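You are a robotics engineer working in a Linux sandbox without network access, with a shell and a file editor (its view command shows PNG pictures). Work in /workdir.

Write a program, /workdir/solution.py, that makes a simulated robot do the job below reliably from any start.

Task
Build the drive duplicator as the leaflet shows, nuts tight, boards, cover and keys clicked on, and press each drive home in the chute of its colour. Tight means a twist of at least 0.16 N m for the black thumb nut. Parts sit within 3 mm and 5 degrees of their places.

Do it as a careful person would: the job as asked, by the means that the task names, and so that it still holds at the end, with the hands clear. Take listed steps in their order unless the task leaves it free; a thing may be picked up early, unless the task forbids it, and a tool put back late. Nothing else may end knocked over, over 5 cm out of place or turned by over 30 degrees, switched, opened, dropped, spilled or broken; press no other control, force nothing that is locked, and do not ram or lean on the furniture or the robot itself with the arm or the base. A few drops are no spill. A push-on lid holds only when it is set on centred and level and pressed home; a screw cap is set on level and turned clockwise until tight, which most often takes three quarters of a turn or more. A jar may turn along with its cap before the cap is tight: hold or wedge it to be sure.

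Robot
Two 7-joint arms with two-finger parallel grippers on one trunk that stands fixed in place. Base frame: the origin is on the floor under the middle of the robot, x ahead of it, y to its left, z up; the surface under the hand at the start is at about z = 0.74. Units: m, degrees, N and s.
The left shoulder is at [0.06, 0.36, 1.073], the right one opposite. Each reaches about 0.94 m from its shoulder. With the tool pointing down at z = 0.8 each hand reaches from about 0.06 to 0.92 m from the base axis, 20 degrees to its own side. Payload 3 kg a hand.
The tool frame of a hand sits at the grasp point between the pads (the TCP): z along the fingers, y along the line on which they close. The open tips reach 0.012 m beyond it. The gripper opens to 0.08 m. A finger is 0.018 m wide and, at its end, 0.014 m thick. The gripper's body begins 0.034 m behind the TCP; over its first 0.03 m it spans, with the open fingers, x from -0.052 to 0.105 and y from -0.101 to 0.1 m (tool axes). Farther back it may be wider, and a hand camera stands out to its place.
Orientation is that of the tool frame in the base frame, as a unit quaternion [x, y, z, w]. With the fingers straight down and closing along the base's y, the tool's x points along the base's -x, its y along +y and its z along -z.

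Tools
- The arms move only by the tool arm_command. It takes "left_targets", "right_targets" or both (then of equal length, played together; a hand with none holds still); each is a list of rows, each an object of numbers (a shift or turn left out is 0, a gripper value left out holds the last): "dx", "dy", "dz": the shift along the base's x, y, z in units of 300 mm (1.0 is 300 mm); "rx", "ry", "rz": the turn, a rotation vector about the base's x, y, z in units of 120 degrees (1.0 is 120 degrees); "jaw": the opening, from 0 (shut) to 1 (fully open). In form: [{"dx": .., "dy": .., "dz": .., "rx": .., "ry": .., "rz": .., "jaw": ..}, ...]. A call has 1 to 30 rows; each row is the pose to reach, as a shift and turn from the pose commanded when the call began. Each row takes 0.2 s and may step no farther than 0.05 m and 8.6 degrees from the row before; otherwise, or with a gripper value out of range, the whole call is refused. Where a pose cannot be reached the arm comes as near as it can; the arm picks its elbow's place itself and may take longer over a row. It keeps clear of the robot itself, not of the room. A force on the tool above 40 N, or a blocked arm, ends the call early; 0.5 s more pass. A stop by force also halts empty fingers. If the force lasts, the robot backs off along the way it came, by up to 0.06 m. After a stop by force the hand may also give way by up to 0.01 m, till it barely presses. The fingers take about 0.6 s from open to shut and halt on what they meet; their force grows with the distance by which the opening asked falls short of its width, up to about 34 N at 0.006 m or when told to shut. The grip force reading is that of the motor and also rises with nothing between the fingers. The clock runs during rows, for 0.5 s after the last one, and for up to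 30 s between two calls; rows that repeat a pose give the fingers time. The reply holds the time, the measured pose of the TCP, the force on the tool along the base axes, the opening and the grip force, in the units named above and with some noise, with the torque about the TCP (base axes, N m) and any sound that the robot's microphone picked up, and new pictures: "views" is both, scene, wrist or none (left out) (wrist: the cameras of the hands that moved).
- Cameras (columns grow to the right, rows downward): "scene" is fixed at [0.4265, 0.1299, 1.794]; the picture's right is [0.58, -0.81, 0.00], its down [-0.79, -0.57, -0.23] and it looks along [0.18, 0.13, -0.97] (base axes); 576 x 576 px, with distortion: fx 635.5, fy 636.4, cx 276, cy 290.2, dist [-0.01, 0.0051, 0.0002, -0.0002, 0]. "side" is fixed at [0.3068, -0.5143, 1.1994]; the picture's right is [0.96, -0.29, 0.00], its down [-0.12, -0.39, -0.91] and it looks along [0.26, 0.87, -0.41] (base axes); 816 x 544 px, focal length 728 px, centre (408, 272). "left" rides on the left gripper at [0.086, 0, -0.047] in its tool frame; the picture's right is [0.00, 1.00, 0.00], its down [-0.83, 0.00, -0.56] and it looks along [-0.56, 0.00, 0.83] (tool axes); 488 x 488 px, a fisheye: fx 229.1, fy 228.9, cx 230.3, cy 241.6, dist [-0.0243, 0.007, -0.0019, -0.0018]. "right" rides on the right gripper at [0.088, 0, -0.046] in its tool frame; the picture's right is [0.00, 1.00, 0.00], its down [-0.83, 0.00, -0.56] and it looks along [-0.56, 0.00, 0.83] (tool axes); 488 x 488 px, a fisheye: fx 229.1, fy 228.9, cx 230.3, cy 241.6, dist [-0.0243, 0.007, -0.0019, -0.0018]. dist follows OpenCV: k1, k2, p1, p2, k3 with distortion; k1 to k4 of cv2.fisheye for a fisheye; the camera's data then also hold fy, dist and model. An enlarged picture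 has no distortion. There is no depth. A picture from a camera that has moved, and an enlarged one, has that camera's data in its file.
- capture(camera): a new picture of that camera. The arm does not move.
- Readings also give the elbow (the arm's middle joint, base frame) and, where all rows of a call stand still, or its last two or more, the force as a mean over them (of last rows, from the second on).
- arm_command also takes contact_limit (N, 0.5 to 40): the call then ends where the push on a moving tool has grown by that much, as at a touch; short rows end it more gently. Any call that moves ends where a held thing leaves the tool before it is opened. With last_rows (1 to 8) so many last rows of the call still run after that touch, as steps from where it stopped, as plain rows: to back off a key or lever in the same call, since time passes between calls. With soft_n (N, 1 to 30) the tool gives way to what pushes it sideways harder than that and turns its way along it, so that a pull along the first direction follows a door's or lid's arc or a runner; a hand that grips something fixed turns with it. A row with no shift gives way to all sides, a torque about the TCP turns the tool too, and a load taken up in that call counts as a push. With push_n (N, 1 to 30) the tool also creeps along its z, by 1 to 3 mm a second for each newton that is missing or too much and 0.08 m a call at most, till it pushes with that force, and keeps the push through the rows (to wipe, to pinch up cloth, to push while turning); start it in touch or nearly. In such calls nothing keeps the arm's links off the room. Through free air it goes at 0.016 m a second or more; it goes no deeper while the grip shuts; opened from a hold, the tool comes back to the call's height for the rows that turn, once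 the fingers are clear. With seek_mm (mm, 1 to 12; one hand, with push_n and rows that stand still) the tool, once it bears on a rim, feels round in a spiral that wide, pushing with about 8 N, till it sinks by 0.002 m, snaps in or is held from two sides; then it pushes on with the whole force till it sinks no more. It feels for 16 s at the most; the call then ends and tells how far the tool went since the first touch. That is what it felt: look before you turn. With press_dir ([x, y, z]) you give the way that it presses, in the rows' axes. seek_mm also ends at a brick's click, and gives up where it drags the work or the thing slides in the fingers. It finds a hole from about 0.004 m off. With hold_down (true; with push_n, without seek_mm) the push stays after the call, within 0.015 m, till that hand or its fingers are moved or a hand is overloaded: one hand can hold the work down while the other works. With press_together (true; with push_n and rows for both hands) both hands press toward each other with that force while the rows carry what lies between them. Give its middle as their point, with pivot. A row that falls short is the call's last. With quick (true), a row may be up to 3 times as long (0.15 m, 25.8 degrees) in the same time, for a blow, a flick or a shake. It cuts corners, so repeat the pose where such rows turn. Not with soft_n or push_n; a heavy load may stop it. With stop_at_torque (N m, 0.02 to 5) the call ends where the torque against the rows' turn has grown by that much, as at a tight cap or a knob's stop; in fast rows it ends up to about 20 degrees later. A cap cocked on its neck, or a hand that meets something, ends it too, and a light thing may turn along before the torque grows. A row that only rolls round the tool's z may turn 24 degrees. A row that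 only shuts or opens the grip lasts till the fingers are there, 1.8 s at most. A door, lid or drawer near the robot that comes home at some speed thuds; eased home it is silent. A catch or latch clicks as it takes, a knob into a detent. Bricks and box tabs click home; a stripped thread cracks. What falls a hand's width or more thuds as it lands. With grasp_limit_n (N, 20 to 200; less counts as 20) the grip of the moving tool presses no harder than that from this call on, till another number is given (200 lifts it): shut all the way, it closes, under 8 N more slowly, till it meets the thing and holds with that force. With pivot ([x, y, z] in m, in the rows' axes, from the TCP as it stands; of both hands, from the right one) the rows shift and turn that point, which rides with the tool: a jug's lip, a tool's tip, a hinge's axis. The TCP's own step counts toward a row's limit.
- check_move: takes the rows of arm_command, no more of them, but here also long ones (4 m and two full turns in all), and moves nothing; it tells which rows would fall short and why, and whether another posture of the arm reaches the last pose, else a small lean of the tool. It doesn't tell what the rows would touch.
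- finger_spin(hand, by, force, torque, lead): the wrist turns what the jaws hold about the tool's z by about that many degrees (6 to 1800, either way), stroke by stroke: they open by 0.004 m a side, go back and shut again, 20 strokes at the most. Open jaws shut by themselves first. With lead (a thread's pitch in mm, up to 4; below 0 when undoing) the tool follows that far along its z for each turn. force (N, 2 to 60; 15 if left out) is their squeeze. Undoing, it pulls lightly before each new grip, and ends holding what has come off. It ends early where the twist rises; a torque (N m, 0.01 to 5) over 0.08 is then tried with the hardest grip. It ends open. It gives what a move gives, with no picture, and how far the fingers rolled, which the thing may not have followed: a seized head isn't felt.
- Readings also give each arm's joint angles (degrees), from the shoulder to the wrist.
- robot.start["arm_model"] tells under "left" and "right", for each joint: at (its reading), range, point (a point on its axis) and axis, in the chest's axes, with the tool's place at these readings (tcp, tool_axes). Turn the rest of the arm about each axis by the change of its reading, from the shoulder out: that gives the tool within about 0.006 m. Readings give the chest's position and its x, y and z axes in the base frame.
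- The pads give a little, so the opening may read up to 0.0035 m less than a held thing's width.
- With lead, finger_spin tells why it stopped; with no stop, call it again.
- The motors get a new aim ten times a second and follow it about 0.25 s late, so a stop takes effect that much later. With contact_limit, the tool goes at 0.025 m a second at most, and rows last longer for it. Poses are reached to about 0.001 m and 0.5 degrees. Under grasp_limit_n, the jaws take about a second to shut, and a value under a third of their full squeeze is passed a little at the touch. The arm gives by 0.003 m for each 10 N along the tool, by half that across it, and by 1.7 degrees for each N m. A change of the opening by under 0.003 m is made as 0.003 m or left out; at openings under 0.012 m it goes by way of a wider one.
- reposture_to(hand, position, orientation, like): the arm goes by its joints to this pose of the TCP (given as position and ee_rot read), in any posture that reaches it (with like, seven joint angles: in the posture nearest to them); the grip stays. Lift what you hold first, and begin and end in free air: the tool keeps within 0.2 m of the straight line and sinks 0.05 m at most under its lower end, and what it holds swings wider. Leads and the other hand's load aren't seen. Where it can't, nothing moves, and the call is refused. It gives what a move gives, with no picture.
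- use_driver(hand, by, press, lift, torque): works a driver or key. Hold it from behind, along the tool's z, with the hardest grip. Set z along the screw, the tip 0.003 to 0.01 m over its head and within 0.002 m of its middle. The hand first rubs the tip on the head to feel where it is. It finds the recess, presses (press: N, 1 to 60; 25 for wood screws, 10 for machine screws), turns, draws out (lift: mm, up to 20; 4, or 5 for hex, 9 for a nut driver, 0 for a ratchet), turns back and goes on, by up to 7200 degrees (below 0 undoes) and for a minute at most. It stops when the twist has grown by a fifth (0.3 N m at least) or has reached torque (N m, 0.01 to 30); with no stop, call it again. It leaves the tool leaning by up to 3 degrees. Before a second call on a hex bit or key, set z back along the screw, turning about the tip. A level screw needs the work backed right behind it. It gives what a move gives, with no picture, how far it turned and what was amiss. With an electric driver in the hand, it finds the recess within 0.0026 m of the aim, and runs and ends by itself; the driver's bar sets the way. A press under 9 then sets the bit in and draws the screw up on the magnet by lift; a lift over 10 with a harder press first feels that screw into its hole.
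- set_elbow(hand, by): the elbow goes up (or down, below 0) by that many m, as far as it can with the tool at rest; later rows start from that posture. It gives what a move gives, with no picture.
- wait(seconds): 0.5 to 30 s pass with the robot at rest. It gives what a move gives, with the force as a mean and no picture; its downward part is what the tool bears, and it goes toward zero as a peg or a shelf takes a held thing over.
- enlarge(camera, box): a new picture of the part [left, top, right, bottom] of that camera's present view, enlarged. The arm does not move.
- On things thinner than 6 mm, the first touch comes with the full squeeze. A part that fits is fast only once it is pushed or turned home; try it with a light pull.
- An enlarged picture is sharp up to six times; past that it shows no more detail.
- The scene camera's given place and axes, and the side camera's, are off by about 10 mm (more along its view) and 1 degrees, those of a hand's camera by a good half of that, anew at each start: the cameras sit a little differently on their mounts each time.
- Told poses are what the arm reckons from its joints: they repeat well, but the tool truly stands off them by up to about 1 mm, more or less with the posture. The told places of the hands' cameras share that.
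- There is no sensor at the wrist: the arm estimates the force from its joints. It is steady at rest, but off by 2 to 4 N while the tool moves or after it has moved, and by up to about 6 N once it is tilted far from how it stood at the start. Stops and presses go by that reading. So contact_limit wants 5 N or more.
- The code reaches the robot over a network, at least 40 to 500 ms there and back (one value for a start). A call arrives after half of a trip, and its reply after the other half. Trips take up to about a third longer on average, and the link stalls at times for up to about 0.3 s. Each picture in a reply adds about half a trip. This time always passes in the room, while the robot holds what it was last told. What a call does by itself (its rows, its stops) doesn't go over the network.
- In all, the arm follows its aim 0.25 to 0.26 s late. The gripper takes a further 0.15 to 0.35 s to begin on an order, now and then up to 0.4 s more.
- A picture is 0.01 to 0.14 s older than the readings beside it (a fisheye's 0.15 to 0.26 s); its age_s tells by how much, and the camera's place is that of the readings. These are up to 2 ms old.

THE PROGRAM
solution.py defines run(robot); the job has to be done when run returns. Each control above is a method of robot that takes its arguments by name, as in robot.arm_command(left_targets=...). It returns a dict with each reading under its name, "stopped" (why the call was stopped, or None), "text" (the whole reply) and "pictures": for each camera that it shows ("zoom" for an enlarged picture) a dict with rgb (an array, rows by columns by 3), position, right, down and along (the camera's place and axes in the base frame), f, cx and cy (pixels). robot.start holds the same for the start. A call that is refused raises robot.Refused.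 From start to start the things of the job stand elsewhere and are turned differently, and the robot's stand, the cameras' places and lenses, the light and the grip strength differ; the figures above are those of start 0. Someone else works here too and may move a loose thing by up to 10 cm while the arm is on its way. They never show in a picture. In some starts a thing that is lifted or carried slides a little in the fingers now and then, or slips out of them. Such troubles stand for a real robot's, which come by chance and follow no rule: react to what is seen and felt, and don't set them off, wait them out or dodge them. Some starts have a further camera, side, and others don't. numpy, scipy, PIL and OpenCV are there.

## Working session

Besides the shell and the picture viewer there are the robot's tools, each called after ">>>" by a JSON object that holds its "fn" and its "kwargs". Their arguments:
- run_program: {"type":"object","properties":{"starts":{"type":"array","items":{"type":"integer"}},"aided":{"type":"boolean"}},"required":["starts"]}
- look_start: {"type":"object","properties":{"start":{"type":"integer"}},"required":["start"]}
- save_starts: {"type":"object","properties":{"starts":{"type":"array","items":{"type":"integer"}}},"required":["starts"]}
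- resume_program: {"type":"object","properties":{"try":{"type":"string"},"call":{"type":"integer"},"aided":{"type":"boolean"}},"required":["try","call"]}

Start 0 reads:
clock: 0.0
left_position: [0.398, 0.4877, 1.0843]
left_ee_rot: [0.0, 1.0, 0.0, 0.0]
left_ft_force: [0.0, 0.0, 0.0]
left_moment: [0.0, 0.0, 0.0]
left_grip_width: 0.0799
left_gripper_force: 0.1
left_joint angles: [-22.8, -34.2, 1.9, 149.5, 1.2, 64.7, -21.7]
left_elbow: [-0.04, 0.3148, 1.3811]
right_position: [0.484, -0.0356, 1.0299]
right_ee_rot: [0.0, 1.0, 0.0, 0.0]
right_ft_force: [0.0, 0.0, 0.0]
right_moment: [0.0, 0.0, 0.0]
right_grip_width: 0.0799
right_gripper_force: 0.1
right_joint angles: [33.0, 0.2, 4.4, 124.6, 0.0, 55.1, 37.5]
right_elbow: [0.1259, -0.3091, 1.3889]
chest position: [-0.0, 0.0, 1.0728]
chest axes: [[1.0, 0.0, 0.0], [0.0, 1.0, 0.0], [0.0, 0.0, 1.0]]
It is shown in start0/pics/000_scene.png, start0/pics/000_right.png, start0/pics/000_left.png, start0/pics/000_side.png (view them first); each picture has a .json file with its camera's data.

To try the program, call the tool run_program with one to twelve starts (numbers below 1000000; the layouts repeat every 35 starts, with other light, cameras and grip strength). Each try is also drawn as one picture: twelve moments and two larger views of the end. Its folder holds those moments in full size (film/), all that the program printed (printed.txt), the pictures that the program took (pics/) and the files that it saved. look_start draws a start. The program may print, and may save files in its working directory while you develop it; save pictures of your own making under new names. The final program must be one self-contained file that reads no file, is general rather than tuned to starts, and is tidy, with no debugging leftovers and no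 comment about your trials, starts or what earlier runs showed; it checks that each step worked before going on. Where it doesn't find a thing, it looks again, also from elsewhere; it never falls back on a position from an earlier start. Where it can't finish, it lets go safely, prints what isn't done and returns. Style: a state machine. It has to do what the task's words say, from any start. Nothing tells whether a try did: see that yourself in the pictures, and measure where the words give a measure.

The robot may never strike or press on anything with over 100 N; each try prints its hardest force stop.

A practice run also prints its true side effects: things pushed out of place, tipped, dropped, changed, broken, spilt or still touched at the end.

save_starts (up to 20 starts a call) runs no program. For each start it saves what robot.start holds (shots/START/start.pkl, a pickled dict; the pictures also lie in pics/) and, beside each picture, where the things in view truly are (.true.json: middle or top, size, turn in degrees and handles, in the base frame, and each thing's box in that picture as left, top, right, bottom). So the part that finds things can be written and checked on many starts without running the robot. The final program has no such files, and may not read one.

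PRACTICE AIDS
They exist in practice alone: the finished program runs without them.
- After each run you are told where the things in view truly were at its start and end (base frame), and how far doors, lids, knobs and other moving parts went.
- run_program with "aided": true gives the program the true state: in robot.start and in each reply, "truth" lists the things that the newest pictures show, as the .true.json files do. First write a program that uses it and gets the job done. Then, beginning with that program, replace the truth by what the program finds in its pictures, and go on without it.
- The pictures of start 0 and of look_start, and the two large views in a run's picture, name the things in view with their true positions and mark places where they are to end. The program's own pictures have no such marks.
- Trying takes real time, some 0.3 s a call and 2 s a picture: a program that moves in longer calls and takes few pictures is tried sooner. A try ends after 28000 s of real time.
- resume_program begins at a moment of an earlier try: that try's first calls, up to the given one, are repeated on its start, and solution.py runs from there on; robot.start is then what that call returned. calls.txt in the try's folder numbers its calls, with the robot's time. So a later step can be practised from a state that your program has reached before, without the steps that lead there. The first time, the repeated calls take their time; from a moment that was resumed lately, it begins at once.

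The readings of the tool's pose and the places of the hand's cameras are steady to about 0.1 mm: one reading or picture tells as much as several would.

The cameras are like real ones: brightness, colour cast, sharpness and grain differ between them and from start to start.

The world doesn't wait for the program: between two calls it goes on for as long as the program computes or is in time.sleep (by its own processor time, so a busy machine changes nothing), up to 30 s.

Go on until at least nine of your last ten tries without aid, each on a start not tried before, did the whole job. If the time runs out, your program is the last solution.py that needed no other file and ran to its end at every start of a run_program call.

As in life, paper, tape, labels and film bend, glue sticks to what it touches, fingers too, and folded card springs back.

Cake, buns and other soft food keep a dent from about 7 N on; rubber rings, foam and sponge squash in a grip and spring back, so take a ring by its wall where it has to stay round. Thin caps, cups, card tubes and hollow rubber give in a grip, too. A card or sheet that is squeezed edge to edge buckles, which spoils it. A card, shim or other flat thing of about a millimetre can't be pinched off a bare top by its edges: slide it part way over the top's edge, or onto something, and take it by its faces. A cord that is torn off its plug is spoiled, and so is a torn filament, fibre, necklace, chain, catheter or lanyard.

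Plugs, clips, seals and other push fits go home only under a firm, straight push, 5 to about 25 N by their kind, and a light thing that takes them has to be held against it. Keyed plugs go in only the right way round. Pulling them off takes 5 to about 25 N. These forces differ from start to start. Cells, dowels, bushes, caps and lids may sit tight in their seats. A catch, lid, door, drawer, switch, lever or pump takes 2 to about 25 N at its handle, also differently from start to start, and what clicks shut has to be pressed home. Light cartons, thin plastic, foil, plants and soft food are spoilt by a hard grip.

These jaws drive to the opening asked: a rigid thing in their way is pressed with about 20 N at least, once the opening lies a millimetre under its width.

```bash
cd /workdir; ls -laR . | head -60; cat start0/pics/*.json | head -150; nproc; free -g; python3 -V
```

```text
.:
total 16
drwxr-xr-x  4 agent agent 4096 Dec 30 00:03 .
drwxr-xr-x 22 root  root  4096 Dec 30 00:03 ..
drwxr-xr-x  2 agent agent 4096 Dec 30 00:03 pics
drwxr-xr-x  3 agent agent 4096 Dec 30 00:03 start0

./pics:
total 8
drwxr-xr-x 2 agent agent 4096 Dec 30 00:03 .
drwxr-xr-x 4 agent agent 4096 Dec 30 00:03 ..

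./start0:
total 12
drwxr-xr-x 3 agent agent 4096 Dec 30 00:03 .
drwxr-xr-x 4 agent agent 4096 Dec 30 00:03 ..
drwxr-xr-x 2 agent agent 4096 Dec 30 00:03 pics

./start0/pics:
total 1880
drwxr-xr-x 2 agent agent   4096 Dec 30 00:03 .
drwxr-xr-x 3 agent agent   4096 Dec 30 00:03 ..
-rw-r--r-- 1 agent agent    272 Jan  1  1970 000_left.json
-rw-r--r-- 1 agent agent 300875 Jan  1  1970 000_left.png
-rw-r--r-- 1 agent agent    270 Jan  1  1970 000_right.json
-rw-r--r-- 1 agent agent 327503 Jan  1  1970 000_right.png
-rw-r--r-- 1 agent agent    273 Jan  1  1970 000_scene.json
-rw-r--r-- 1 agent agent 546749 Jan  1  1970 000_scene.png
-rw-r--r-- 1 agent agent    198 Jan  1  1970 000_side.json
-rw-r--r-- 1 agent agent 720022 Jan  1  1970 000_side.png
{"position": [0.3119, 0.4884, 1.1317], "right": [-0.0005, 1.0, 0.0002], "down": [0.8273, 0.0003, 0.5618], "along": [0.5618, 0.0004, -0.8273], "f": 229.1, "cx": 230.3, "cy": 241.6, "fy": 228.9, "dist": [-0.0243, 0.007, -0.0019, -0.0018], "model": "fisheye", "age_s": 0.231}{"position": [0.3962, -0.0361, 1.0756], "right": [0.0, 1.0, 0.0009], "down": [0.8269, -0.0006, 0.5623], "along": [0.5623, 0.0007, -0.8269], "f": 229.1, "cx": 230.3, "cy": 241.6, "fy": 228.9, "dist": [-0.0243, 0.007, -0.0019, -0.0018], "model": "fisheye", "age_s": 0.217}{"position": [0.4265, 0.1299, 1.794], "right": [0.5801, -0.8146, 0.0], "down": [-0.7935, -0.5651, -0.226], "along": [0.1841, 0.1311, -0.9741], "f": 635.5, "cx": 276.0, "cy": 290.2, "fy": 636.4, "dist": [-0.01, 0.0051, 0.0002, -0.0002, 0], "model": "radial", "age_s": 0.038}{"position": [0.3068, -0.5143, 1.1994], "right": [0.9583, -0.2856, 0.0], "down": [-0.1169, -0.392, -0.9125], "along": [0.2607, 0.8745, -0.4091], "f": 727.7, "cx": 408.0, "cy": 272.0, "age_s": 0.043}2
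               total        used        free      shared  buff/cache   available
Mem:               3           0           3           0           0           3
Swap:              0           0           0
Python 3.13.15
```

View /workdir/start0/pics/000_scene.png

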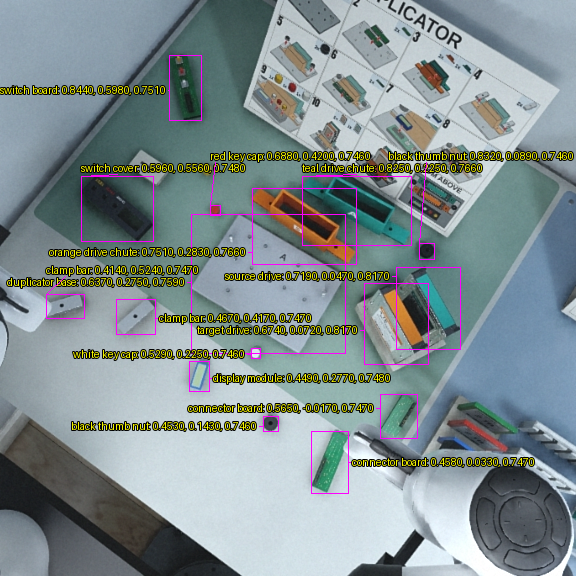

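View /workdir/start0/pics/000_side.png

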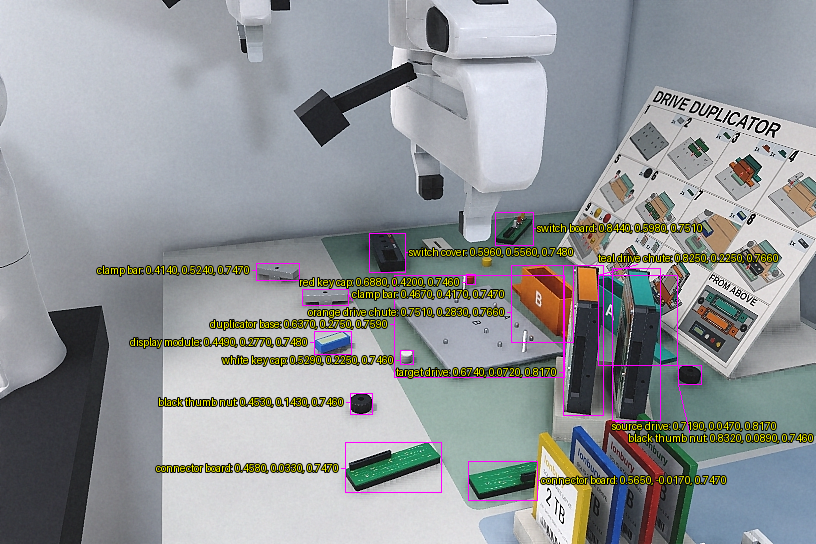

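View /workdir/start0/pics/000_right.png

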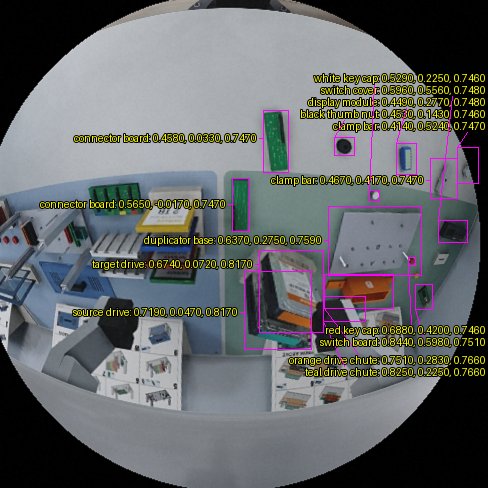

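View /workdir/start0/pics/000_left.png

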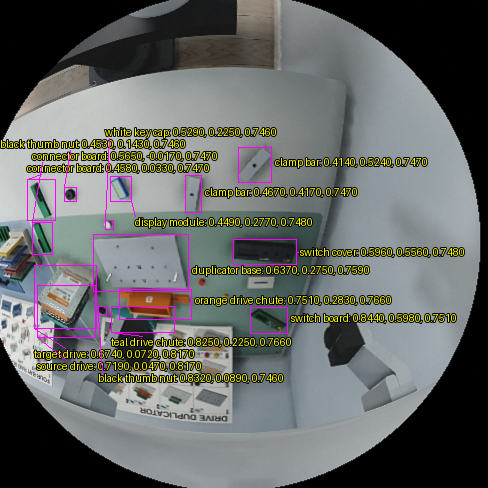

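>>> {"fn": "save_starts", "kwargs": {"starts": [0,1,2,3,4,5,6,7,8,9,10,11,12,13,14,15,16,17,18,19]}}

```text
shots/0: start.pkl, pics/000_scene.true.json, pics/000_right.true.json, pics/000_left.true.json, pics/000_side.true.json
shots/1: start.pkl, pics/000_scene.true.json, pics/000_right.true.json, pics/000_left.true.json, pics/000_side.true.json
shots/2: start.pkl, pics/000_scene.true.json, pics/000_right.true.json, pics/000_left.true.json, pics/000_side.true.json
shots/3: start.pkl, pics/000_scene.true.json, pics/000_right.true.json, pics/000_left.true.json, pics/000_side.true.json
shots/4: start.pkl, pics/000_scene.true.json, pics/000_right.true.json, pics/000_left.true.json, pics/000_side.true.json
shots/5: start.pkl, pics/000_scene.true.json, pics/000_right.true.json, pics/000_left.true.json, pics/000_side.true.json
shots/6: start.pkl, pics/000_scene.true.json, pics/000_right.true.json, pics/000_left.true.json, pics/000_side.true.json
shots/7: start.pkl, pics/000_scene.true.json, pics/000_right.true.json, pics/000_left.true.json, pics/000_side.true.json
shots/8: start.pkl, pics/000_scene.true.json, pics/000_right.true.json, pics/000_left.true.json, pics/000_side.true.json
shots/9: start.pkl, pics/000_scene.true.json, pics/000_right.true.json, pics/000_left.true.json, pics/000_side.true.json
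shots/10: start.pkl, pics/000_scene.true.json, pics/000_right.true.json, pics/000_left.true.json, pics/000_side.true.json
shots/11: start.pkl, pics/000_scene.true.json, pics/000_right.true.json, pics/000_left.true.json, pics/000_side.true.json
shots/12: start.pkl, pics/000_scene.true.json, pics/000_right.true.json, pics/000_left.true.json, pics/000_side.true.json
shots/13: start.pkl, pics/000_scene.true.json, pics/000_right.true.json, pics/000_left.true.json, pics/000_side.true.json
shots/14: start.pkl, pics/000_scene.true.json, pics/000_right.true.json, pics/000_left.true.json, pics/000_side.true.json
shots/15: start.pkl, pics/000_scene.true.json, pics/000_right.true.json, pics/000_left.true.json, pics/000_side.true.json
shots/16: start.pkl, pics/000_scene.true.json, pics/000_right.true.json, pics/000_left.true.json, pics/000_side.true.json
shots/17: start.pkl, pics/000_scene.true.json, pics/000_right.true.json, pics/000_left.true.json, pics/000_side.true.json
shots/18: start.pkl, pics/000_scene.true.json, pics/000_right.true.json, pics/000_left.true.json, pics/000_side.true.json
shots/19: start.pkl, pics/000_scene.true.json, pics/000_right.true.json, pics/000_left.true.json, pics/000_side.true.json
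```

```bash
cd /workdir; ls -R shots | head -40; pip list 2>/dev/null; which gcc g++ cc
```

```text
shots:
0
1
10
11
12
13
14
15
16
17
18
19
2
3
4
5
6
7
8
9

shots/0:
pics
start.pkl

shots/0/pics:
000_left.json
000_left.png
000_left.true.json
000_right.json
000_right.png
000_right.true.json
000_scene.json
000_scene.png
000_scene.true.json
000_side.json
000_side.png
000_side.true.json
which: no gcc in (/usr/local/sbin:/usr/local/bin:/usr/sbin:/usr/bin:/sbin:/bin)
which: no g++ in (/usr/local/sbin:/usr/local/bin:/usr/sbin:/usr/bin:/sbin:/bin)
which: no cc in (/usr/local/sbin:/usr/local/bin:/usr/sbin:/usr/bin:/sbin:/bin)
```

```bash
cd /workdir; cat shots/0/pics/000_scene.true.json; echo; python3 -c "
import pickle,numpy as np, scipy, cv2, PIL
print(np.__version__, scipy.__version__, cv2.__version__, PIL.__version__)
d=pickle.load(open('shots/0/start.pkl','rb'))
for k,v in d.items():
    if k=='pictures':
        for c,p in v.items(): print(c,{a:(b if a!='rgb' else b.shape) for a,b in p.items()})
    else: print(k,repr(v))
"; python3 -c "help('modules')" 2>/dev/null | tail -80
```

```text
{"time_s": 0.0, "things": [{"name": "duplicator base", "centre": [0.637, 0.275, 0.759], "size": [0.208, 0.15, 0.039], "yaw": -87.0, "tilt": 0, "foot_top_z": [0.74, 0.779], "box": [191, 214, 345, 353]}, {"name": "orange drive chute", "centre": [0.751, 0.283, 0.766], "size": [0.196, 0.035, 0.052], "yaw": -90.0, "tilt": 0, "foot_top_z": [0.74, 0.792], "box": [252, 188, 356, 264]}, {"name": "teal drive chute", "centre": [0.825, 0.225, 0.766], "size": [0.196, 0.035, 0.052], "yaw": -85.0, "tilt": 0, "foot_top_z": [0.74, 0.792], "box": [302, 176, 411, 245]}, {"name": "clamp bar", "centre": [0.414, 0.524, 0.747], "size": [0.02, 0.064, 0.015], "yaw": 52.0, "tilt": 0, "foot_top_z": [0.74, 0.755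], "box": [46, 294, 84, 318]}, {"name": "clamp bar", "centre": [0.467, 0.417, 0.747], "size": [0.02, 0.064, 0.015], "yaw": 78.0, "tilt": 0, "foot_top_z": [0.74, 0.755], "box": [116, 299, 155, 334]}, {"name": "connector board", "centre": [0.458, 0.033, 0.747], "size": [0.09, 0.026, 0.015], "yaw": 11.0, "tilt": 0, "foot_top_z": [0.74, 0.755], "box": [311, 431, 348, 493]}, {"name": "target drive", "centre": [0.674, 0.072, 0.817], "size": [0.102, 0.026, 0.147], "yaw": -119.0, "tilt": 0, "foot_top_z": [0.744, 0.891], "box": [364, 283, 428, 364]}, {"name": "connector board", "centre": [0.565, -0.017, 0.747], "size": [0.09, 0.026, 0.015], "yaw": -179.0, "tilt": 0, "foot_top_z": [0.74, 0.755], "box": [380, 394, 417, 438]}, {"name": "source drive", "centre": [0.719, 0.047, 0.817], "size": [0.102, 0.026, 0.147], "yaw": -119.0, "tilt": 0, "foot_top_z": [0.744, 0.891], "box": [396, 267, 460, 349]}, {"name": "black thumb nut", "centre": [0.832, 0.089, 0.746], "size": [0.024, 0.024, 0.012], "yaw": -109.0, "tilt": 0, "foot_top_z": [0.74, 0.752], "box": [419, 243, 434, 259]}, {"name": "black thumb nut", "centre": [0.453, 0.143, 0.746], "size": [0.024, 0.024, 0.012], "yaw": 93.0, "tilt": 0, "foot_top_z": [0.74, 0.752], "box": [263, 416, 278, 431]}, {"name": "switch board", "centre": [0.844, 0.598, 0.751], "size": [0.12, 0.032, 0.022], "yaw": 48.0, "tilt": 0, "foot_top_z": [0.74, 0.762], "box": [169, 55, 201, 120]}, {"name": "display module", "centre": [0.449, 0.277, 0.748], "size": [0.042, 0.018, 0.017], "yaw": 18.0, "tilt": 0, "foot_top_z": [0.74, 0.757], "box": [189, 361, 209, 391]}, {"name": "switch cover", "centre": [0.596, 0.556, 0.748], "size": [0.127, 0.039, 0.016], "yaw": 84.0, "tilt": 0, "foot_top_z": [0.74, 0.756], "box": [81, 176, 153, 241]}, {"name": "white key cap", "centre":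 [0.529, 0.225, 0.746], "size": [0.015, 0.015, 0.011], "yaw": 67.0, "tilt": 0, "foot_top_z": [0.74, 0.751], "box": [251, 348, 260, 358]}, {"name": "red key cap", "centre": [0.688, 0.42, 0.746], "size": [0.015, 0.015, 0.011], "yaw": -158.0, "tilt": 0, "foot_top_z": [0.74, 0.751], "box": [210, 205, 220, 215]}]}
2.3.5 1.16.1 4.12.0 12.3.0
stopped None
text 'clock: 0.0\nleft_position: [0.398, 0.4877, 1.0843]\nleft_ee_rot: [0.0, 1.0, 0.0, 0.0]\nleft_ft_force: [0.0, 0.0, 0.0]\nleft_moment: [0.0, 0.0, 0.0]\nleft_grip_width: 0.0799\nleft_gripper_force: 0.1\nleft_joint angles: [-22.8, -34.2, 1.9, 149.5, 1.2, 64.7, -21.7]\nleft_elbow: [-0.04, 0.3148, 1.3811]\nright_position: [0.484, -0.0356, 1.0299]\nright_ee_rot: [0.0, 1.0, 0.0, 0.0]\nright_ft_force: [0.0, 0.0, 0.0]\nright_moment: [0.0, 0.0, 0.0]\nright_grip_width: 0.0799\nright_gripper_force: 0.1\nright_joint angles: [33.0, 0.2, 4.4, 124.6, 0.0, 55.1, 37.5]\nright_elbow: [0.1259, -0.3091, 1.3889]\nchest position: [-0.0, 0.0, 1.0728]\nchest axes: [[1.0, 0.0, 0.0], [0.0, 1.0, 0.0], [0.0, 0.0, 1.0]]'
clock 0.0
left_position [0.398, 0.4877, 1.0843]
left_ee_rot [0.0, 1.0, 0.0, 0.0]
left_ft_force [0.0, 0.0, 0.0]
left_moment [0.0, 0.0, 0.0]
left_grip_width 0.0799
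left_gripper_force 0.1
left_joint angles [-22.8, -34.2, 1.9, 149.5, 1.2, 64.7, -21.7]
left_elbow [-0.04, 0.3148, 1.3811]
right_position [0.484, -0.0356, 1.0299]
right_ee_rot [0.0, 1.0, 0.0, 0.0]
right_ft_force [0.0, 0.0, 0.0]
right_moment [0.0, 0.0, 0.0]
right_grip_width 0.0799
right_gripper_force 0.1
right_joint angles [33.0, 0.2, 4.4, 124.6, 0.0, 55.1, 37.5]
right_elbow [0.1259, -0.3091, 1.3889]
chest position [-0.0, 0.0, 1.0728]
chest axes [[1.0, 0.0, 0.0], [0.0, 1.0, 0.0], [0.0, 0.0, 1.0]]
scene {'position': array([0.4265, 0.1299, 1.794 ]), 'right': array([ 0.5801, -0.8146,  0.    ]), 'down': array([-0.7935, -0.5651, -0.226 ]), 'along': array([ 0.1841,  0.1311, -0.9741]), 'f': 635.5, 'cx': 276.0, 'cy': 290.2, 'fy': 636.4, 'dist': array([-0.01  ,  0.0051,  0.0002, -0.0002,  0.    ]), 'model': 'radial', 'age_s': 0.038, 'rgb': (576, 576, 3)}
right {'position': array([ 0.3962, -0.0361,  1.0756]), 'right': array([0.e+00, 1.e+00, 9.e-04]), 'down': array([ 8.269e-01, -6.000e-04,  5.623e-01]), 'along': array([ 5.623e-01,  7.000e-04, -8.269e-01]), 'f': 229.1, 'cx': 230.3, 'cy': 241.6, 'fy': 228.9, 'dist': array([-0.0243,  0.007 , -0.0019, -0.0018]), 'model': 'fisheye', 'age_s': 0.217, 'rgb': (488, 488, 3)}
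left {'position': array([0.3119, 0.4884, 1.1317]), 'right': array([-5.e-04,  1.e+00,  2.e-04]), 'down': array([8.273e-01, 3.000e-04, 5.618e-01]), 'along': array([ 5.618e-01,  4.000e-04, -8.273e-01]), 'f': 229.1, 'cx': 230.3, 'cy': 241.6, 'fy': 228.9, 'dist': array([-0.0243,  0.007 , -0.0019, -0.0018]), 'model': 'fisheye', 'age_s': 0.231, 'rgb': (488, 488, 3)}
side {'position': array([ 0.3068, -0.5143,  1.1994]), 'right': array([ 0.9583, -0.2856,  0.    ]), 'down': array([-0.1169, -0.392 , -0.9125]), 'along': array([ 0.2607,  0.8745, -0.4091]), 'f': 727.7, 'cx': 408.0, 'cy': 272.0, 'age_s': 0.043, 'rgb': (544, 816, 3)}
arm_model {'left': {'at': [-22.76, -34.15, 1.86, 149.46, 1.17, 64.73, -21.73], 'range': [[-164.0, 164.0], [-99.0, 99.0], [-164.0, 164.0], [6.0, 174.0], [-164.0, 164.0], [-33.0, 179.0], [-209.0, 119.0]], 'point': [[0.06, 0.36, 0.0], [0.06, 0.36, 0.0], [-0.1036, 0.2914, 0.2615], [-0.0396, 0.3153, 0.3078], [0.3163, 0.4552, 0.2182], [0.3163, 0.4552, 0.2182], [0.3979, 0.4877, 0.1111]], 'axis': [[0.0, 0.0, -1.0], [-0.3868, 0.9222, 0.0], [0.5177, 0.2172, -0.8275], [-0.3618, 0.9321, 0.0183], [-0.8399, -0.3344, 0.4276], [-0.37, 0.929, -0.0002], [0.0006, 0.0005, 1.0]], 'slides': [False, False, False, False, False, False, False], 'tcp': [0.3979, 0.4877, 0.0111], 'tool_axes': [[-1.0, 0.0002, 0.0006], [0.0002, 1.0, -0.0005], [-0.0006, -0.0005, -1.0]]}, 'right': {'at': [33.02, 0.21, 4.41, 124.64, -0.03, 55.15, 37.47], 'range': [[-164.0, 164.0], [-99.0, 99.0], [-164.0, 164.0], [6.0, 174.0], [-164.0, 164.0], [-33.0, 179.0], [-209.0, 119.0]], 'point': [[0.06, -0.36, 0.0], [0.06, -0.36, 0.0], [0.061, -0.3594, 0.316], [0.1265, -0.3092, 0.3157], [0.4141, -0.089, 0.1639], [0.4141, -0.089, 0.1639], [0.484, -0.0355, 0.0569]], 'axis': [[0.0, 0.0, 1.0], [-0.5449, 0.8385, 0.0], [0.0031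, 0.002, 1.0], [-0.6078, 0.7941, 0.0003], [0.6515, 0.4989, -0.5715], [-0.608, 0.7939, -0.0001], [0.0, -0.0001, -1.0]], 'slides': [False, False, False, False, False, False, False], 'tcp': [0.484, -0.0355, -0.0431], 'tool_axes': [[-1.0, 0.0004, 0.0], [0.0004, 1.0, -0.0001], [0.0, -0.0001, -1.0]]}}
__future__          _string             fileinput           resource
__hello__           _strptime           fnmatch             rlcompleter
__phello__          _struct             fractions           robot_link
_abc                _suggestions        fsspec              runpy
_aix_support        _symtable           ftplib              sched
_android_support    _sysconfig          functools           scipy
_apple_support      _sysconfigdata__linux_x86_64-linux-gnu gc                  secrets
_ast                _testbuffer         genericpath         select
_asyncio            _testcapi           getopt              selectors
_bisect             _testclinic         getpass             shelve
_blake2             _testclinic_limited gettext             shlex
_bz2                _testexternalinspection glfw                shutil
_codecs             _testimportmultiple glob                signal
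_codecs_cn          _testinternalcapi   graphlib            site
_codecs_hk          _testlimitedcapi    grp                 smtplib
_codecs_iso2022     _testmultiphase     gzip                socket
_codecs_jp          _testsinglephase    hashlib             socketserver
_codecs_kr          _thread             heapq               sqlite3
_codecs_tw          _threading_local    hmac                sre_compile
_collections        _tokenize           html                sre_constants
_collections_abc    _tracemalloc        http                sre_parse
_colorize           _typing             idlelib             ssl
_compat_pickle      _uuid               imaplib             stat
_compression        _warnings           importlib           statistics
_contextvars        _weakref            importlib_resources string
_csv                _weakrefset         inspect             stringprep
_ctypes             _xxtestfuzz         io                  struct
_ctypes_test        _zoneinfo           ipaddress           subprocess
_curses             abc                 itertools           symtable
_curses_panel       absl                json                sys
_datetime           antigravity         keyword             sysconfig
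_dbm                argparse            linecache           syslog
_decimal            array               locale              tabnanny
_elementtree        ast                 logging             tarfile
_functools          asyncio             lzma                tempfile
_gdbm               atexit              mailbox             termios
_hashlib            base64              marshal             test
_heapq              bdb                 math                textwrap
_imp                binascii            mimetypes           this
_interpchannels     bisect              mmap                threading
_interpqueues       builtins            modulefinder        time
_interpreters       bz2                 mujoco              timeit
_io                 cProfile            multiprocessing     tkinter
_ios_support        calendar            netrc               token
_json               cmath               ntpath              tokenize
_locale             cmd                 nturl2path          tomllib
_lsprof             code                numbers             trace
_lzma               codecs              numpy               traceback
_markupbase         codeop              opcode              tracemalloc
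_md5                collections         operator            tty
_multibytecodec     colorsys            optparse            turtle
_multiprocessing    compileall          os                  turtledemo
_opcode             concurrent          pathlib             types
_opcode_metadata    configparser        pdb                 typing
_operator           contextlib          pickle              typing_extensions
_osx_support        contextvars         pickletools         unicodedata
_pickle             copy                pkgutil             unittest
_posixshmem         copyreg             platform            urllib
_posixsubprocess    csv                 plistlib            uuid
_py_abc             ctypes              poplib              venv
_pydatetime         curses              posix               warnings
_pydecimal          cv2                 posixpath           wave
_pyio               dataclasses         pprint              weakref
_pylong             datetime            profile             webbrowser
_pyrepl             dbm                 pstats              wsgiref
_queue              decimal             pty                 xml
_random             difflib             pwd                 xmlrpc
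_sha1               dis                 py_compile          xxlimited
_sha2               doctest             pyclbr              xxlimited_35
_sha3               email               pydoc               xxsubtype
_signal             encodings           pydoc_data          zipapp
_sitebuiltins       ensurepip           pyexpat             zipfile
_socket             enum                queue               zipimport
_sqlite3            errno               quopri              zipp
_sre                etils               random              zlib
_ssl                faulthandler        re                  zoneinfo

Enter any module name to get more help.  Or, type "modules spam" to search
for modules whose name or summary contain the string "spam".
```

>>> {"fn": "save_starts", "kwargs": {"starts": [20,21,22,23,24,25,26,27,28,29,30,31,32,33,34]}}

```text
shots/20: start.pkl, pics/000_scene.true.json, pics/000_right.true.json, pics/000_left.true.json, pics/000_side.true.json
shots/21: start.pkl, pics/000_scene.true.json, pics/000_right.true.json, pics/000_left.true.json, pics/000_side.true.json
shots/22: start.pkl, pics/000_scene.true.json, pics/000_right.true.json, pics/000_left.true.json, pics/000_side.true.json
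shots/23: start.pkl, pics/000_scene.true.json, pics/000_right.true.json, pics/000_left.true.json, pics/000_side.true.json
shots/24: start.pkl, pics/000_scene.true.json, pics/000_right.true.json, pics/000_left.true.json, pics/000_side.true.json
shots/25: start.pkl, pics/000_scene.true.json, pics/000_right.true.json, pics/000_left.true.json, pics/000_side.true.json
shots/26: start.pkl, pics/000_scene.true.json, pics/000_right.true.json, pics/000_left.true.json, pics/000_side.true.json
shots/27: start.pkl, pics/000_scene.true.json, pics/000_right.true.json, pics/000_left.true.json, pics/000_side.true.json
shots/28: start.pkl, pics/000_scene.true.json, pics/000_right.true.json, pics/000_left.true.json, pics/000_side.true.json
shots/29: start.pkl, pics/000_scene.true.json, pics/000_right.true.json, pics/000_left.true.json, pics/000_side.true.json
shots/30: start.pkl, pics/000_scene.true.json, pics/000_right.true.json, pics/000_left.true.json, pics/000_side.true.json
shots/31: start.pkl, pics/000_scene.true.json, pics/000_right.true.json, pics/000_left.true.json, pics/000_side.true.json
shots/32: start.pkl, pics/000_scene.true.json, pics/000_right.true.json, pics/000_left.true.json, pics/000_side.true.json
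shots/33: start.pkl, pics/000_scene.true.json, pics/000_right.true.json, pics/000_left.true.json, pics/000_side.true.json
shots/34: start.pkl, pics/000_scene.true.json, pics/000_right.true.json, pics/000_left.true.json, pics/000_side.true.json
```

```bash
cd /workdir; mkdir -p dev v; python3 -c "
import pickle,numpy as np,cv2,json
ims=[]
for s in range(35):
    d=pickle.load(open(f'shots/{s}/start.pkl','rb'))
    p=d['pictures']
    print(s,list(p.keys()),p['scene']['position'],p['scene']['along'],p['scene']['f'],p['scene']['rgb'].shape, d['left_position'],d['right_position'],d['chest position'], p['left']['f'],p['left']['rgb'].shape)
    im=cv2.cvtColor(p['scene']['rgb'],cv2.COLOR_RGB2BGR).copy()
    cv2.putText(im,str(s),(5,25),0,0.9,(0,0,255),2)
    ims.append(cv2.resize(im,(576,576)))
ims.append(ims[0]*0)
for k in range(4):
    g=ims[9*k:9*k+9]
    cv2.imwrite(f'v/scenes{k}.png',np.vstack([np.hstack(g[i*3:i*3+3]) for i in range(3)]))
"
```

```text
0 ['scene', 'right', 'left', 'side'] [0.4265 0.1299 1.794 ] [ 0.1841  0.1311 -0.9741] 635.5 (576, 576, 3) [0.398, 0.4877, 1.0843] [0.484, -0.0356, 1.0299] [-0.0, 0.0, 1.0728] 229.1 (488, 488, 3)
1 ['scene', 'right', 'left', 'side'] [ 0.3449 -0.0629  1.9031] [ 0.3091  0.1466 -0.9397] 724.1 (576, 576, 3) [0.5475, 0.393, 0.9805] [0.4245, -0.5688, 1.0199] [0.0001, -0.0001, 1.073] 229.1 (488, 488, 3)
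2 ['scene', 'right', 'left', 'side'] [0.3698 0.1433 1.8161] [ 2.814e-01  8.000e-04 -9.596e-01] 655.2 (576, 576, 3) [0.4456, 0.3399, 1.069] [0.4822, -0.0517, 1.0269] [0.0, -0.0002, 1.0731] 229.1 (488, 488, 3)
3 ['scene', 'right', 'left', 'side'] [0.4739 0.3239 1.7455] [ 0.1963 -0.1559 -0.9681] 582.5 (576, 576, 3) [0.4929, 0.4434, 1.0431] [0.6574, -0.0165, 1.0387] [0.0001, 0.0, 1.0731] 229.1 (488, 488, 3)
4 ['scene', 'right', 'left', 'side'] [ 0.3426 -0.1754  2.1364] [ 0.2003  0.1918 -0.9608] 785.8 (576, 576, 3) [0.5776, 0.3689, 1.0786] [0.5497, -0.1132, 1.0384] [-0.0002, -0.0002, 1.0732] 229.1 (488, 488, 3)
5 ['scene', 'right', 'left', 'side'] [0.7726 0.0296 1.8095] [-0.1443  0.1836 -0.9724] 674.9 (576, 576, 3) [0.4284, 0.3978, 1.0139] [0.4851, 0.0086, 1.0537] [0.0001, -0.0004, 1.0728] 229.1 (488, 488, 3)
6 ['scene', 'right', 'left', 'side'] [ 0.4359 -0.0245  1.7559] [ 0.1597  0.1068 -0.9814] 481.4 (576, 576, 3) [0.4694, 0.3007, 1.0098] [0.601, -0.1396, 1.0744] [-0.0001, -0.0, 1.073] 229.1 (488, 488, 3)
7 ['scene', 'right', 'left', 'side'] [ 0.3489 -0.0801  1.7769] [ 0.3195  0.2774 -0.9061] 652.4 (576, 576, 3) [0.5846, 0.3761, 1.0745] [0.6742, -0.1685, 1.0389] [-0.0, -0.0, 1.073] 229.1 (488, 488, 3)
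8 ['scene', 'right', 'left', 'side'] [0.5067 0.1767 1.7448] [ 0.1778 -0.0334 -0.9835] 687.3 (576, 576, 3) [0.4432, 0.2746, 1.0245] [0.504, -0.1159, 1.0606] [0.0002, 0.0001, 1.0732] 229.1 (488, 488, 3)
9 ['scene', 'right', 'left', 'side'] [0.4303 0.0923 1.7463] [ 0.2288 -0.0284 -0.9731] 645.4 (576, 576, 3) [0.5445, 0.3386, 1.0633] [0.6429, -0.1601, 0.9869] [-0.0, 0.0, 1.0731] 229.1 (488, 488, 3)
10 ['scene', 'right', 'left', 'side'] [0.4657 0.113  1.7185] [ 0.2723  0.0665 -0.9599] 616.4 (576, 576, 3) [0.5014, 0.2799, 1.0326] [0.5877, -0.1693, 1.0032] [-0.0001, -0.0002, 1.0731] 229.1 (488, 488, 3)
11 ['scene', 'right', 'left', 'side'] [0.7549 0.1103 1.7674] [-0.1465  0.0186 -0.989 ] 612.2 (576, 576, 3) [0.4791, 0.3422, 1.069] [0.5931, -0.1545, 1.055] [0.0001, -0.0, 1.0728] 229.1 (488, 488, 3)
12 ['scene', 'right', 'left', 'side'] [0.7415 0.1833 1.7884] [-0.1109 -0.0955 -0.9892] 489.0 (576, 576, 3) [0.5897, 0.2877, 1.072] [0.6523, -0.1188, 1.0759] [-0.0001, 0.0001, 1.073] 229.1 (488, 488, 3)
13 ['scene', 'right', 'left', 'side'] [0.4491 0.0658 1.7716] [ 0.1831  0.0229 -0.9828] 497.7 (576, 576, 3) [0.433, 0.2806, 1.0197] [0.606, -0.1303, 0.9909] [-0.0001, 0.0001, 1.0728] 229.1 (488, 488, 3)
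14 ['scene', 'right', 'left', 'side'] [0.364  0.1659 1.7567] [ 0.2501  0.0414 -0.9673] 574.8 (576, 576, 3) [0.459, 0.4721, 1.0783] [0.4068, -0.0606, 1.0536] [-0.0001, -0.0001, 1.0729] 229.1 (488, 488, 3)
15 ['scene', 'right', 'left', 'side'] [0.4234 0.3306 1.7521] [ 0.2692 -0.1462 -0.9519] 563.0 (576, 576, 3) [0.3915, 0.3414, 1.0087] [0.4789, -0.0789, 1.0322] [-0.0, -0.0, 1.0729] 229.1 (488, 488, 3)
16 ['scene', 'right', 'left', 'side'] [0.4027 0.1785 1.7824] [ 0.2376 -0.0492 -0.9701] 633.8 (576, 576, 3) [0.419, 0.3725, 1.0473] [0.5532, -0.1423, 1.0024] [-0.0, 0.0001, 1.073] 229.1 (488, 488, 3)
17 ['scene', 'right', 'left', 'side'] [0.209  0.0291 1.8064] [ 0.3713  0.0907 -0.9241] 644.1 (576, 576, 3) [0.425, 0.3812, 0.9973] [0.4795, -0.0735, 1.0164] [-0.0001, -0.0, 1.0729] 229.1 (488, 488, 3)
18 ['scene', 'right', 'left', 'side'] [0.3837 0.1748 1.7281] [ 0.2624  0.006  -0.9649] 729.3 (576, 576, 3) [0.4837, 0.3717, 1.0305] [0.407, -0.0476, 1.0526] [0.0001, 0.0, 1.0729] 229.1 (488, 488, 3)
19 ['scene', 'right', 'left', 'side'] [0.3415 0.152  1.7044] [ 0.3473 -0.0877 -0.9337] 583.8 (576, 576, 3) [0.4765, 0.3444, 1.0874] [0.6389, -0.1171, 1.0211] [0.0002, -0.0, 1.0731] 229.1 (488, 488, 3)
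20 ['scene', 'right', 'left', 'side'] [ 0.2888 -0.0621  2.0693] [ 0.3092  0.1701 -0.9357] 785.8 (576, 576, 3) [0.5463, 0.3941, 0.9905] [0.5754, -0.0267, 1.0082] [-0.0001, 0.0, 1.073] 229.1 (488, 488, 3)
21 ['scene', 'right', 'left', 'side'] [0.3025 0.1268 1.729 ] [ 0.2708  0.0097 -0.9626] 590.0 (576, 576, 3) [0.444, 0.3919, 0.9916] [0.5503, -0.1415, 1.0355] [0.0, 0.0001, 1.073] 229.1 (488, 488, 3)
22 ['scene', 'right', 'left', 'side'] [0.4626 0.3493 1.7588] [ 0.0948 -0.2039 -0.9744] 512.9 (576, 576, 3) [0.3999, 0.3445, 1.0139] [0.5733, 0.0161, 1.0845] [0.0, -0.0001, 1.073] 229.1 (488, 488, 3)
23 ['scene', 'right', 'left', 'side'] [0.3795 0.1827 1.7368] [ 0.3395 -0.0498 -0.9393] 657.2 (576, 576, 3) [0.4451, 0.3804, 1.0409] [0.621, -0.144, 1.0002] [-0.0001, -0.0, 1.073] 229.1 (488, 488, 3)
24 ['scene', 'right', 'left', 'side'] [0.3207 0.0493 1.6902] [ 0.3632  0.1555 -0.9187] 741.4 (576, 576, 3) [0.43, 0.3487, 1.0322] [0.534, -0.0618, 0.997] [0.0, -0.0, 1.0729] 229.1 (488, 488, 3)
25 ['scene', 'right', 'left', 'side'] [0.7026 0.1596 1.8133] [-0.1014 -0.0313 -0.9943] 610.3 (576, 576, 3) [0.4304, 0.3548, 1.0496] [0.545, -0.1073, 1.0269] [-0.0, -0.0, 1.0729] 229.1 (488, 488, 3)
26 ['scene', 'right', 'left', 'side'] [0.3099 0.0234 1.7121] [ 0.3275  0.0952 -0.94  ] 556.0 (576, 576, 3) [0.5352, 0.4182, 1.0002] [0.6518, -0.1655, 1.0201] [-0.0001, 0.0001, 1.0731] 229.1 (488, 488, 3)
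27 ['scene', 'right', 'left', 'side'] [0.3006 0.1745 1.7928] [ 0.2901  0.0054 -0.957 ] 595.4 (576, 576, 3) [0.5051, 0.4367, 1.0531] [0.6798, -0.106, 1.0602] [-0.0, 0.0001, 1.0731] 229.1 (488, 488, 3)
28 ['scene', 'right', 'left', 'side'] [0.3951 0.0319 1.7437] [ 0.2951  0.084  -0.9518] 622.1 (576, 576, 3) [0.4526, 0.3047, 1.0733] [0.5044, -0.162, 1.0557] [-0.0001, 0.0, 1.0729] 229.1 (488, 488, 3)
29 ['scene', 'right', 'left', 'side'] [0.4581 0.3601 1.7624] [ 0.0797 -0.1864 -0.9792] 543.1 (576, 576, 3) [0.4433, 0.3338, 1.0163] [0.4826, -0.0508, 1.0091] [0.0001, -0.0002, 1.073] 229.1 (488, 488, 3)
30 ['scene', 'right', 'left', 'side'] [0.4841 0.0834 1.7623] [ 0.1758 -0.0124 -0.9844] 685.2 (576, 576, 3) [0.5244, 0.2895, 1.05] [0.6688, -0.1596, 1.0377] [0.0001, -0.0001, 1.0729] 229.1 (488, 488, 3)
31 ['scene', 'right', 'left', 'side'] [0.4283 0.0685 1.7815] [ 0.2049 -0.0049 -0.9788] 559.2 (576, 576, 3) [0.4797, 0.2938, 1.0421] [0.6801, -0.1504, 1.058] [0.0, -0.0, 1.0728] 229.1 (488, 488, 3)
32 ['scene', 'right', 'left', 'side'] [0.3602 0.1297 1.7407] [ 0.2255  0.027  -0.9739] 604.3 (576, 576, 3) [0.4687, 0.3897, 1.0778] [0.5144, -0.0294, 1.0363] [-0.0001, 0.0002, 1.073] 229.1 (488, 488, 3)
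33 ['scene', 'right', 'left', 'side'] [0.3849 0.304  1.7636] [ 0.248  -0.0113 -0.9687] 607.8 (576, 576, 3) [0.406, 0.4086, 1.0258] [0.6566, 0.0345, 1.0011] [0.0002, 0.0001, 1.0732] 229.1 (488, 488, 3)
34 ['scene', 'right', 'left', 'side'] [0.4367 0.1033 1.7436] [ 0.2005  0.0846 -0.976 ] 518.7 (576, 576, 3) [0.5174, 0.471, 1.0587] [0.5099, -0.0821, 1.0106] [-0.0001, 0.0001, 1.0731] 229.1 (488, 488, 3)
```

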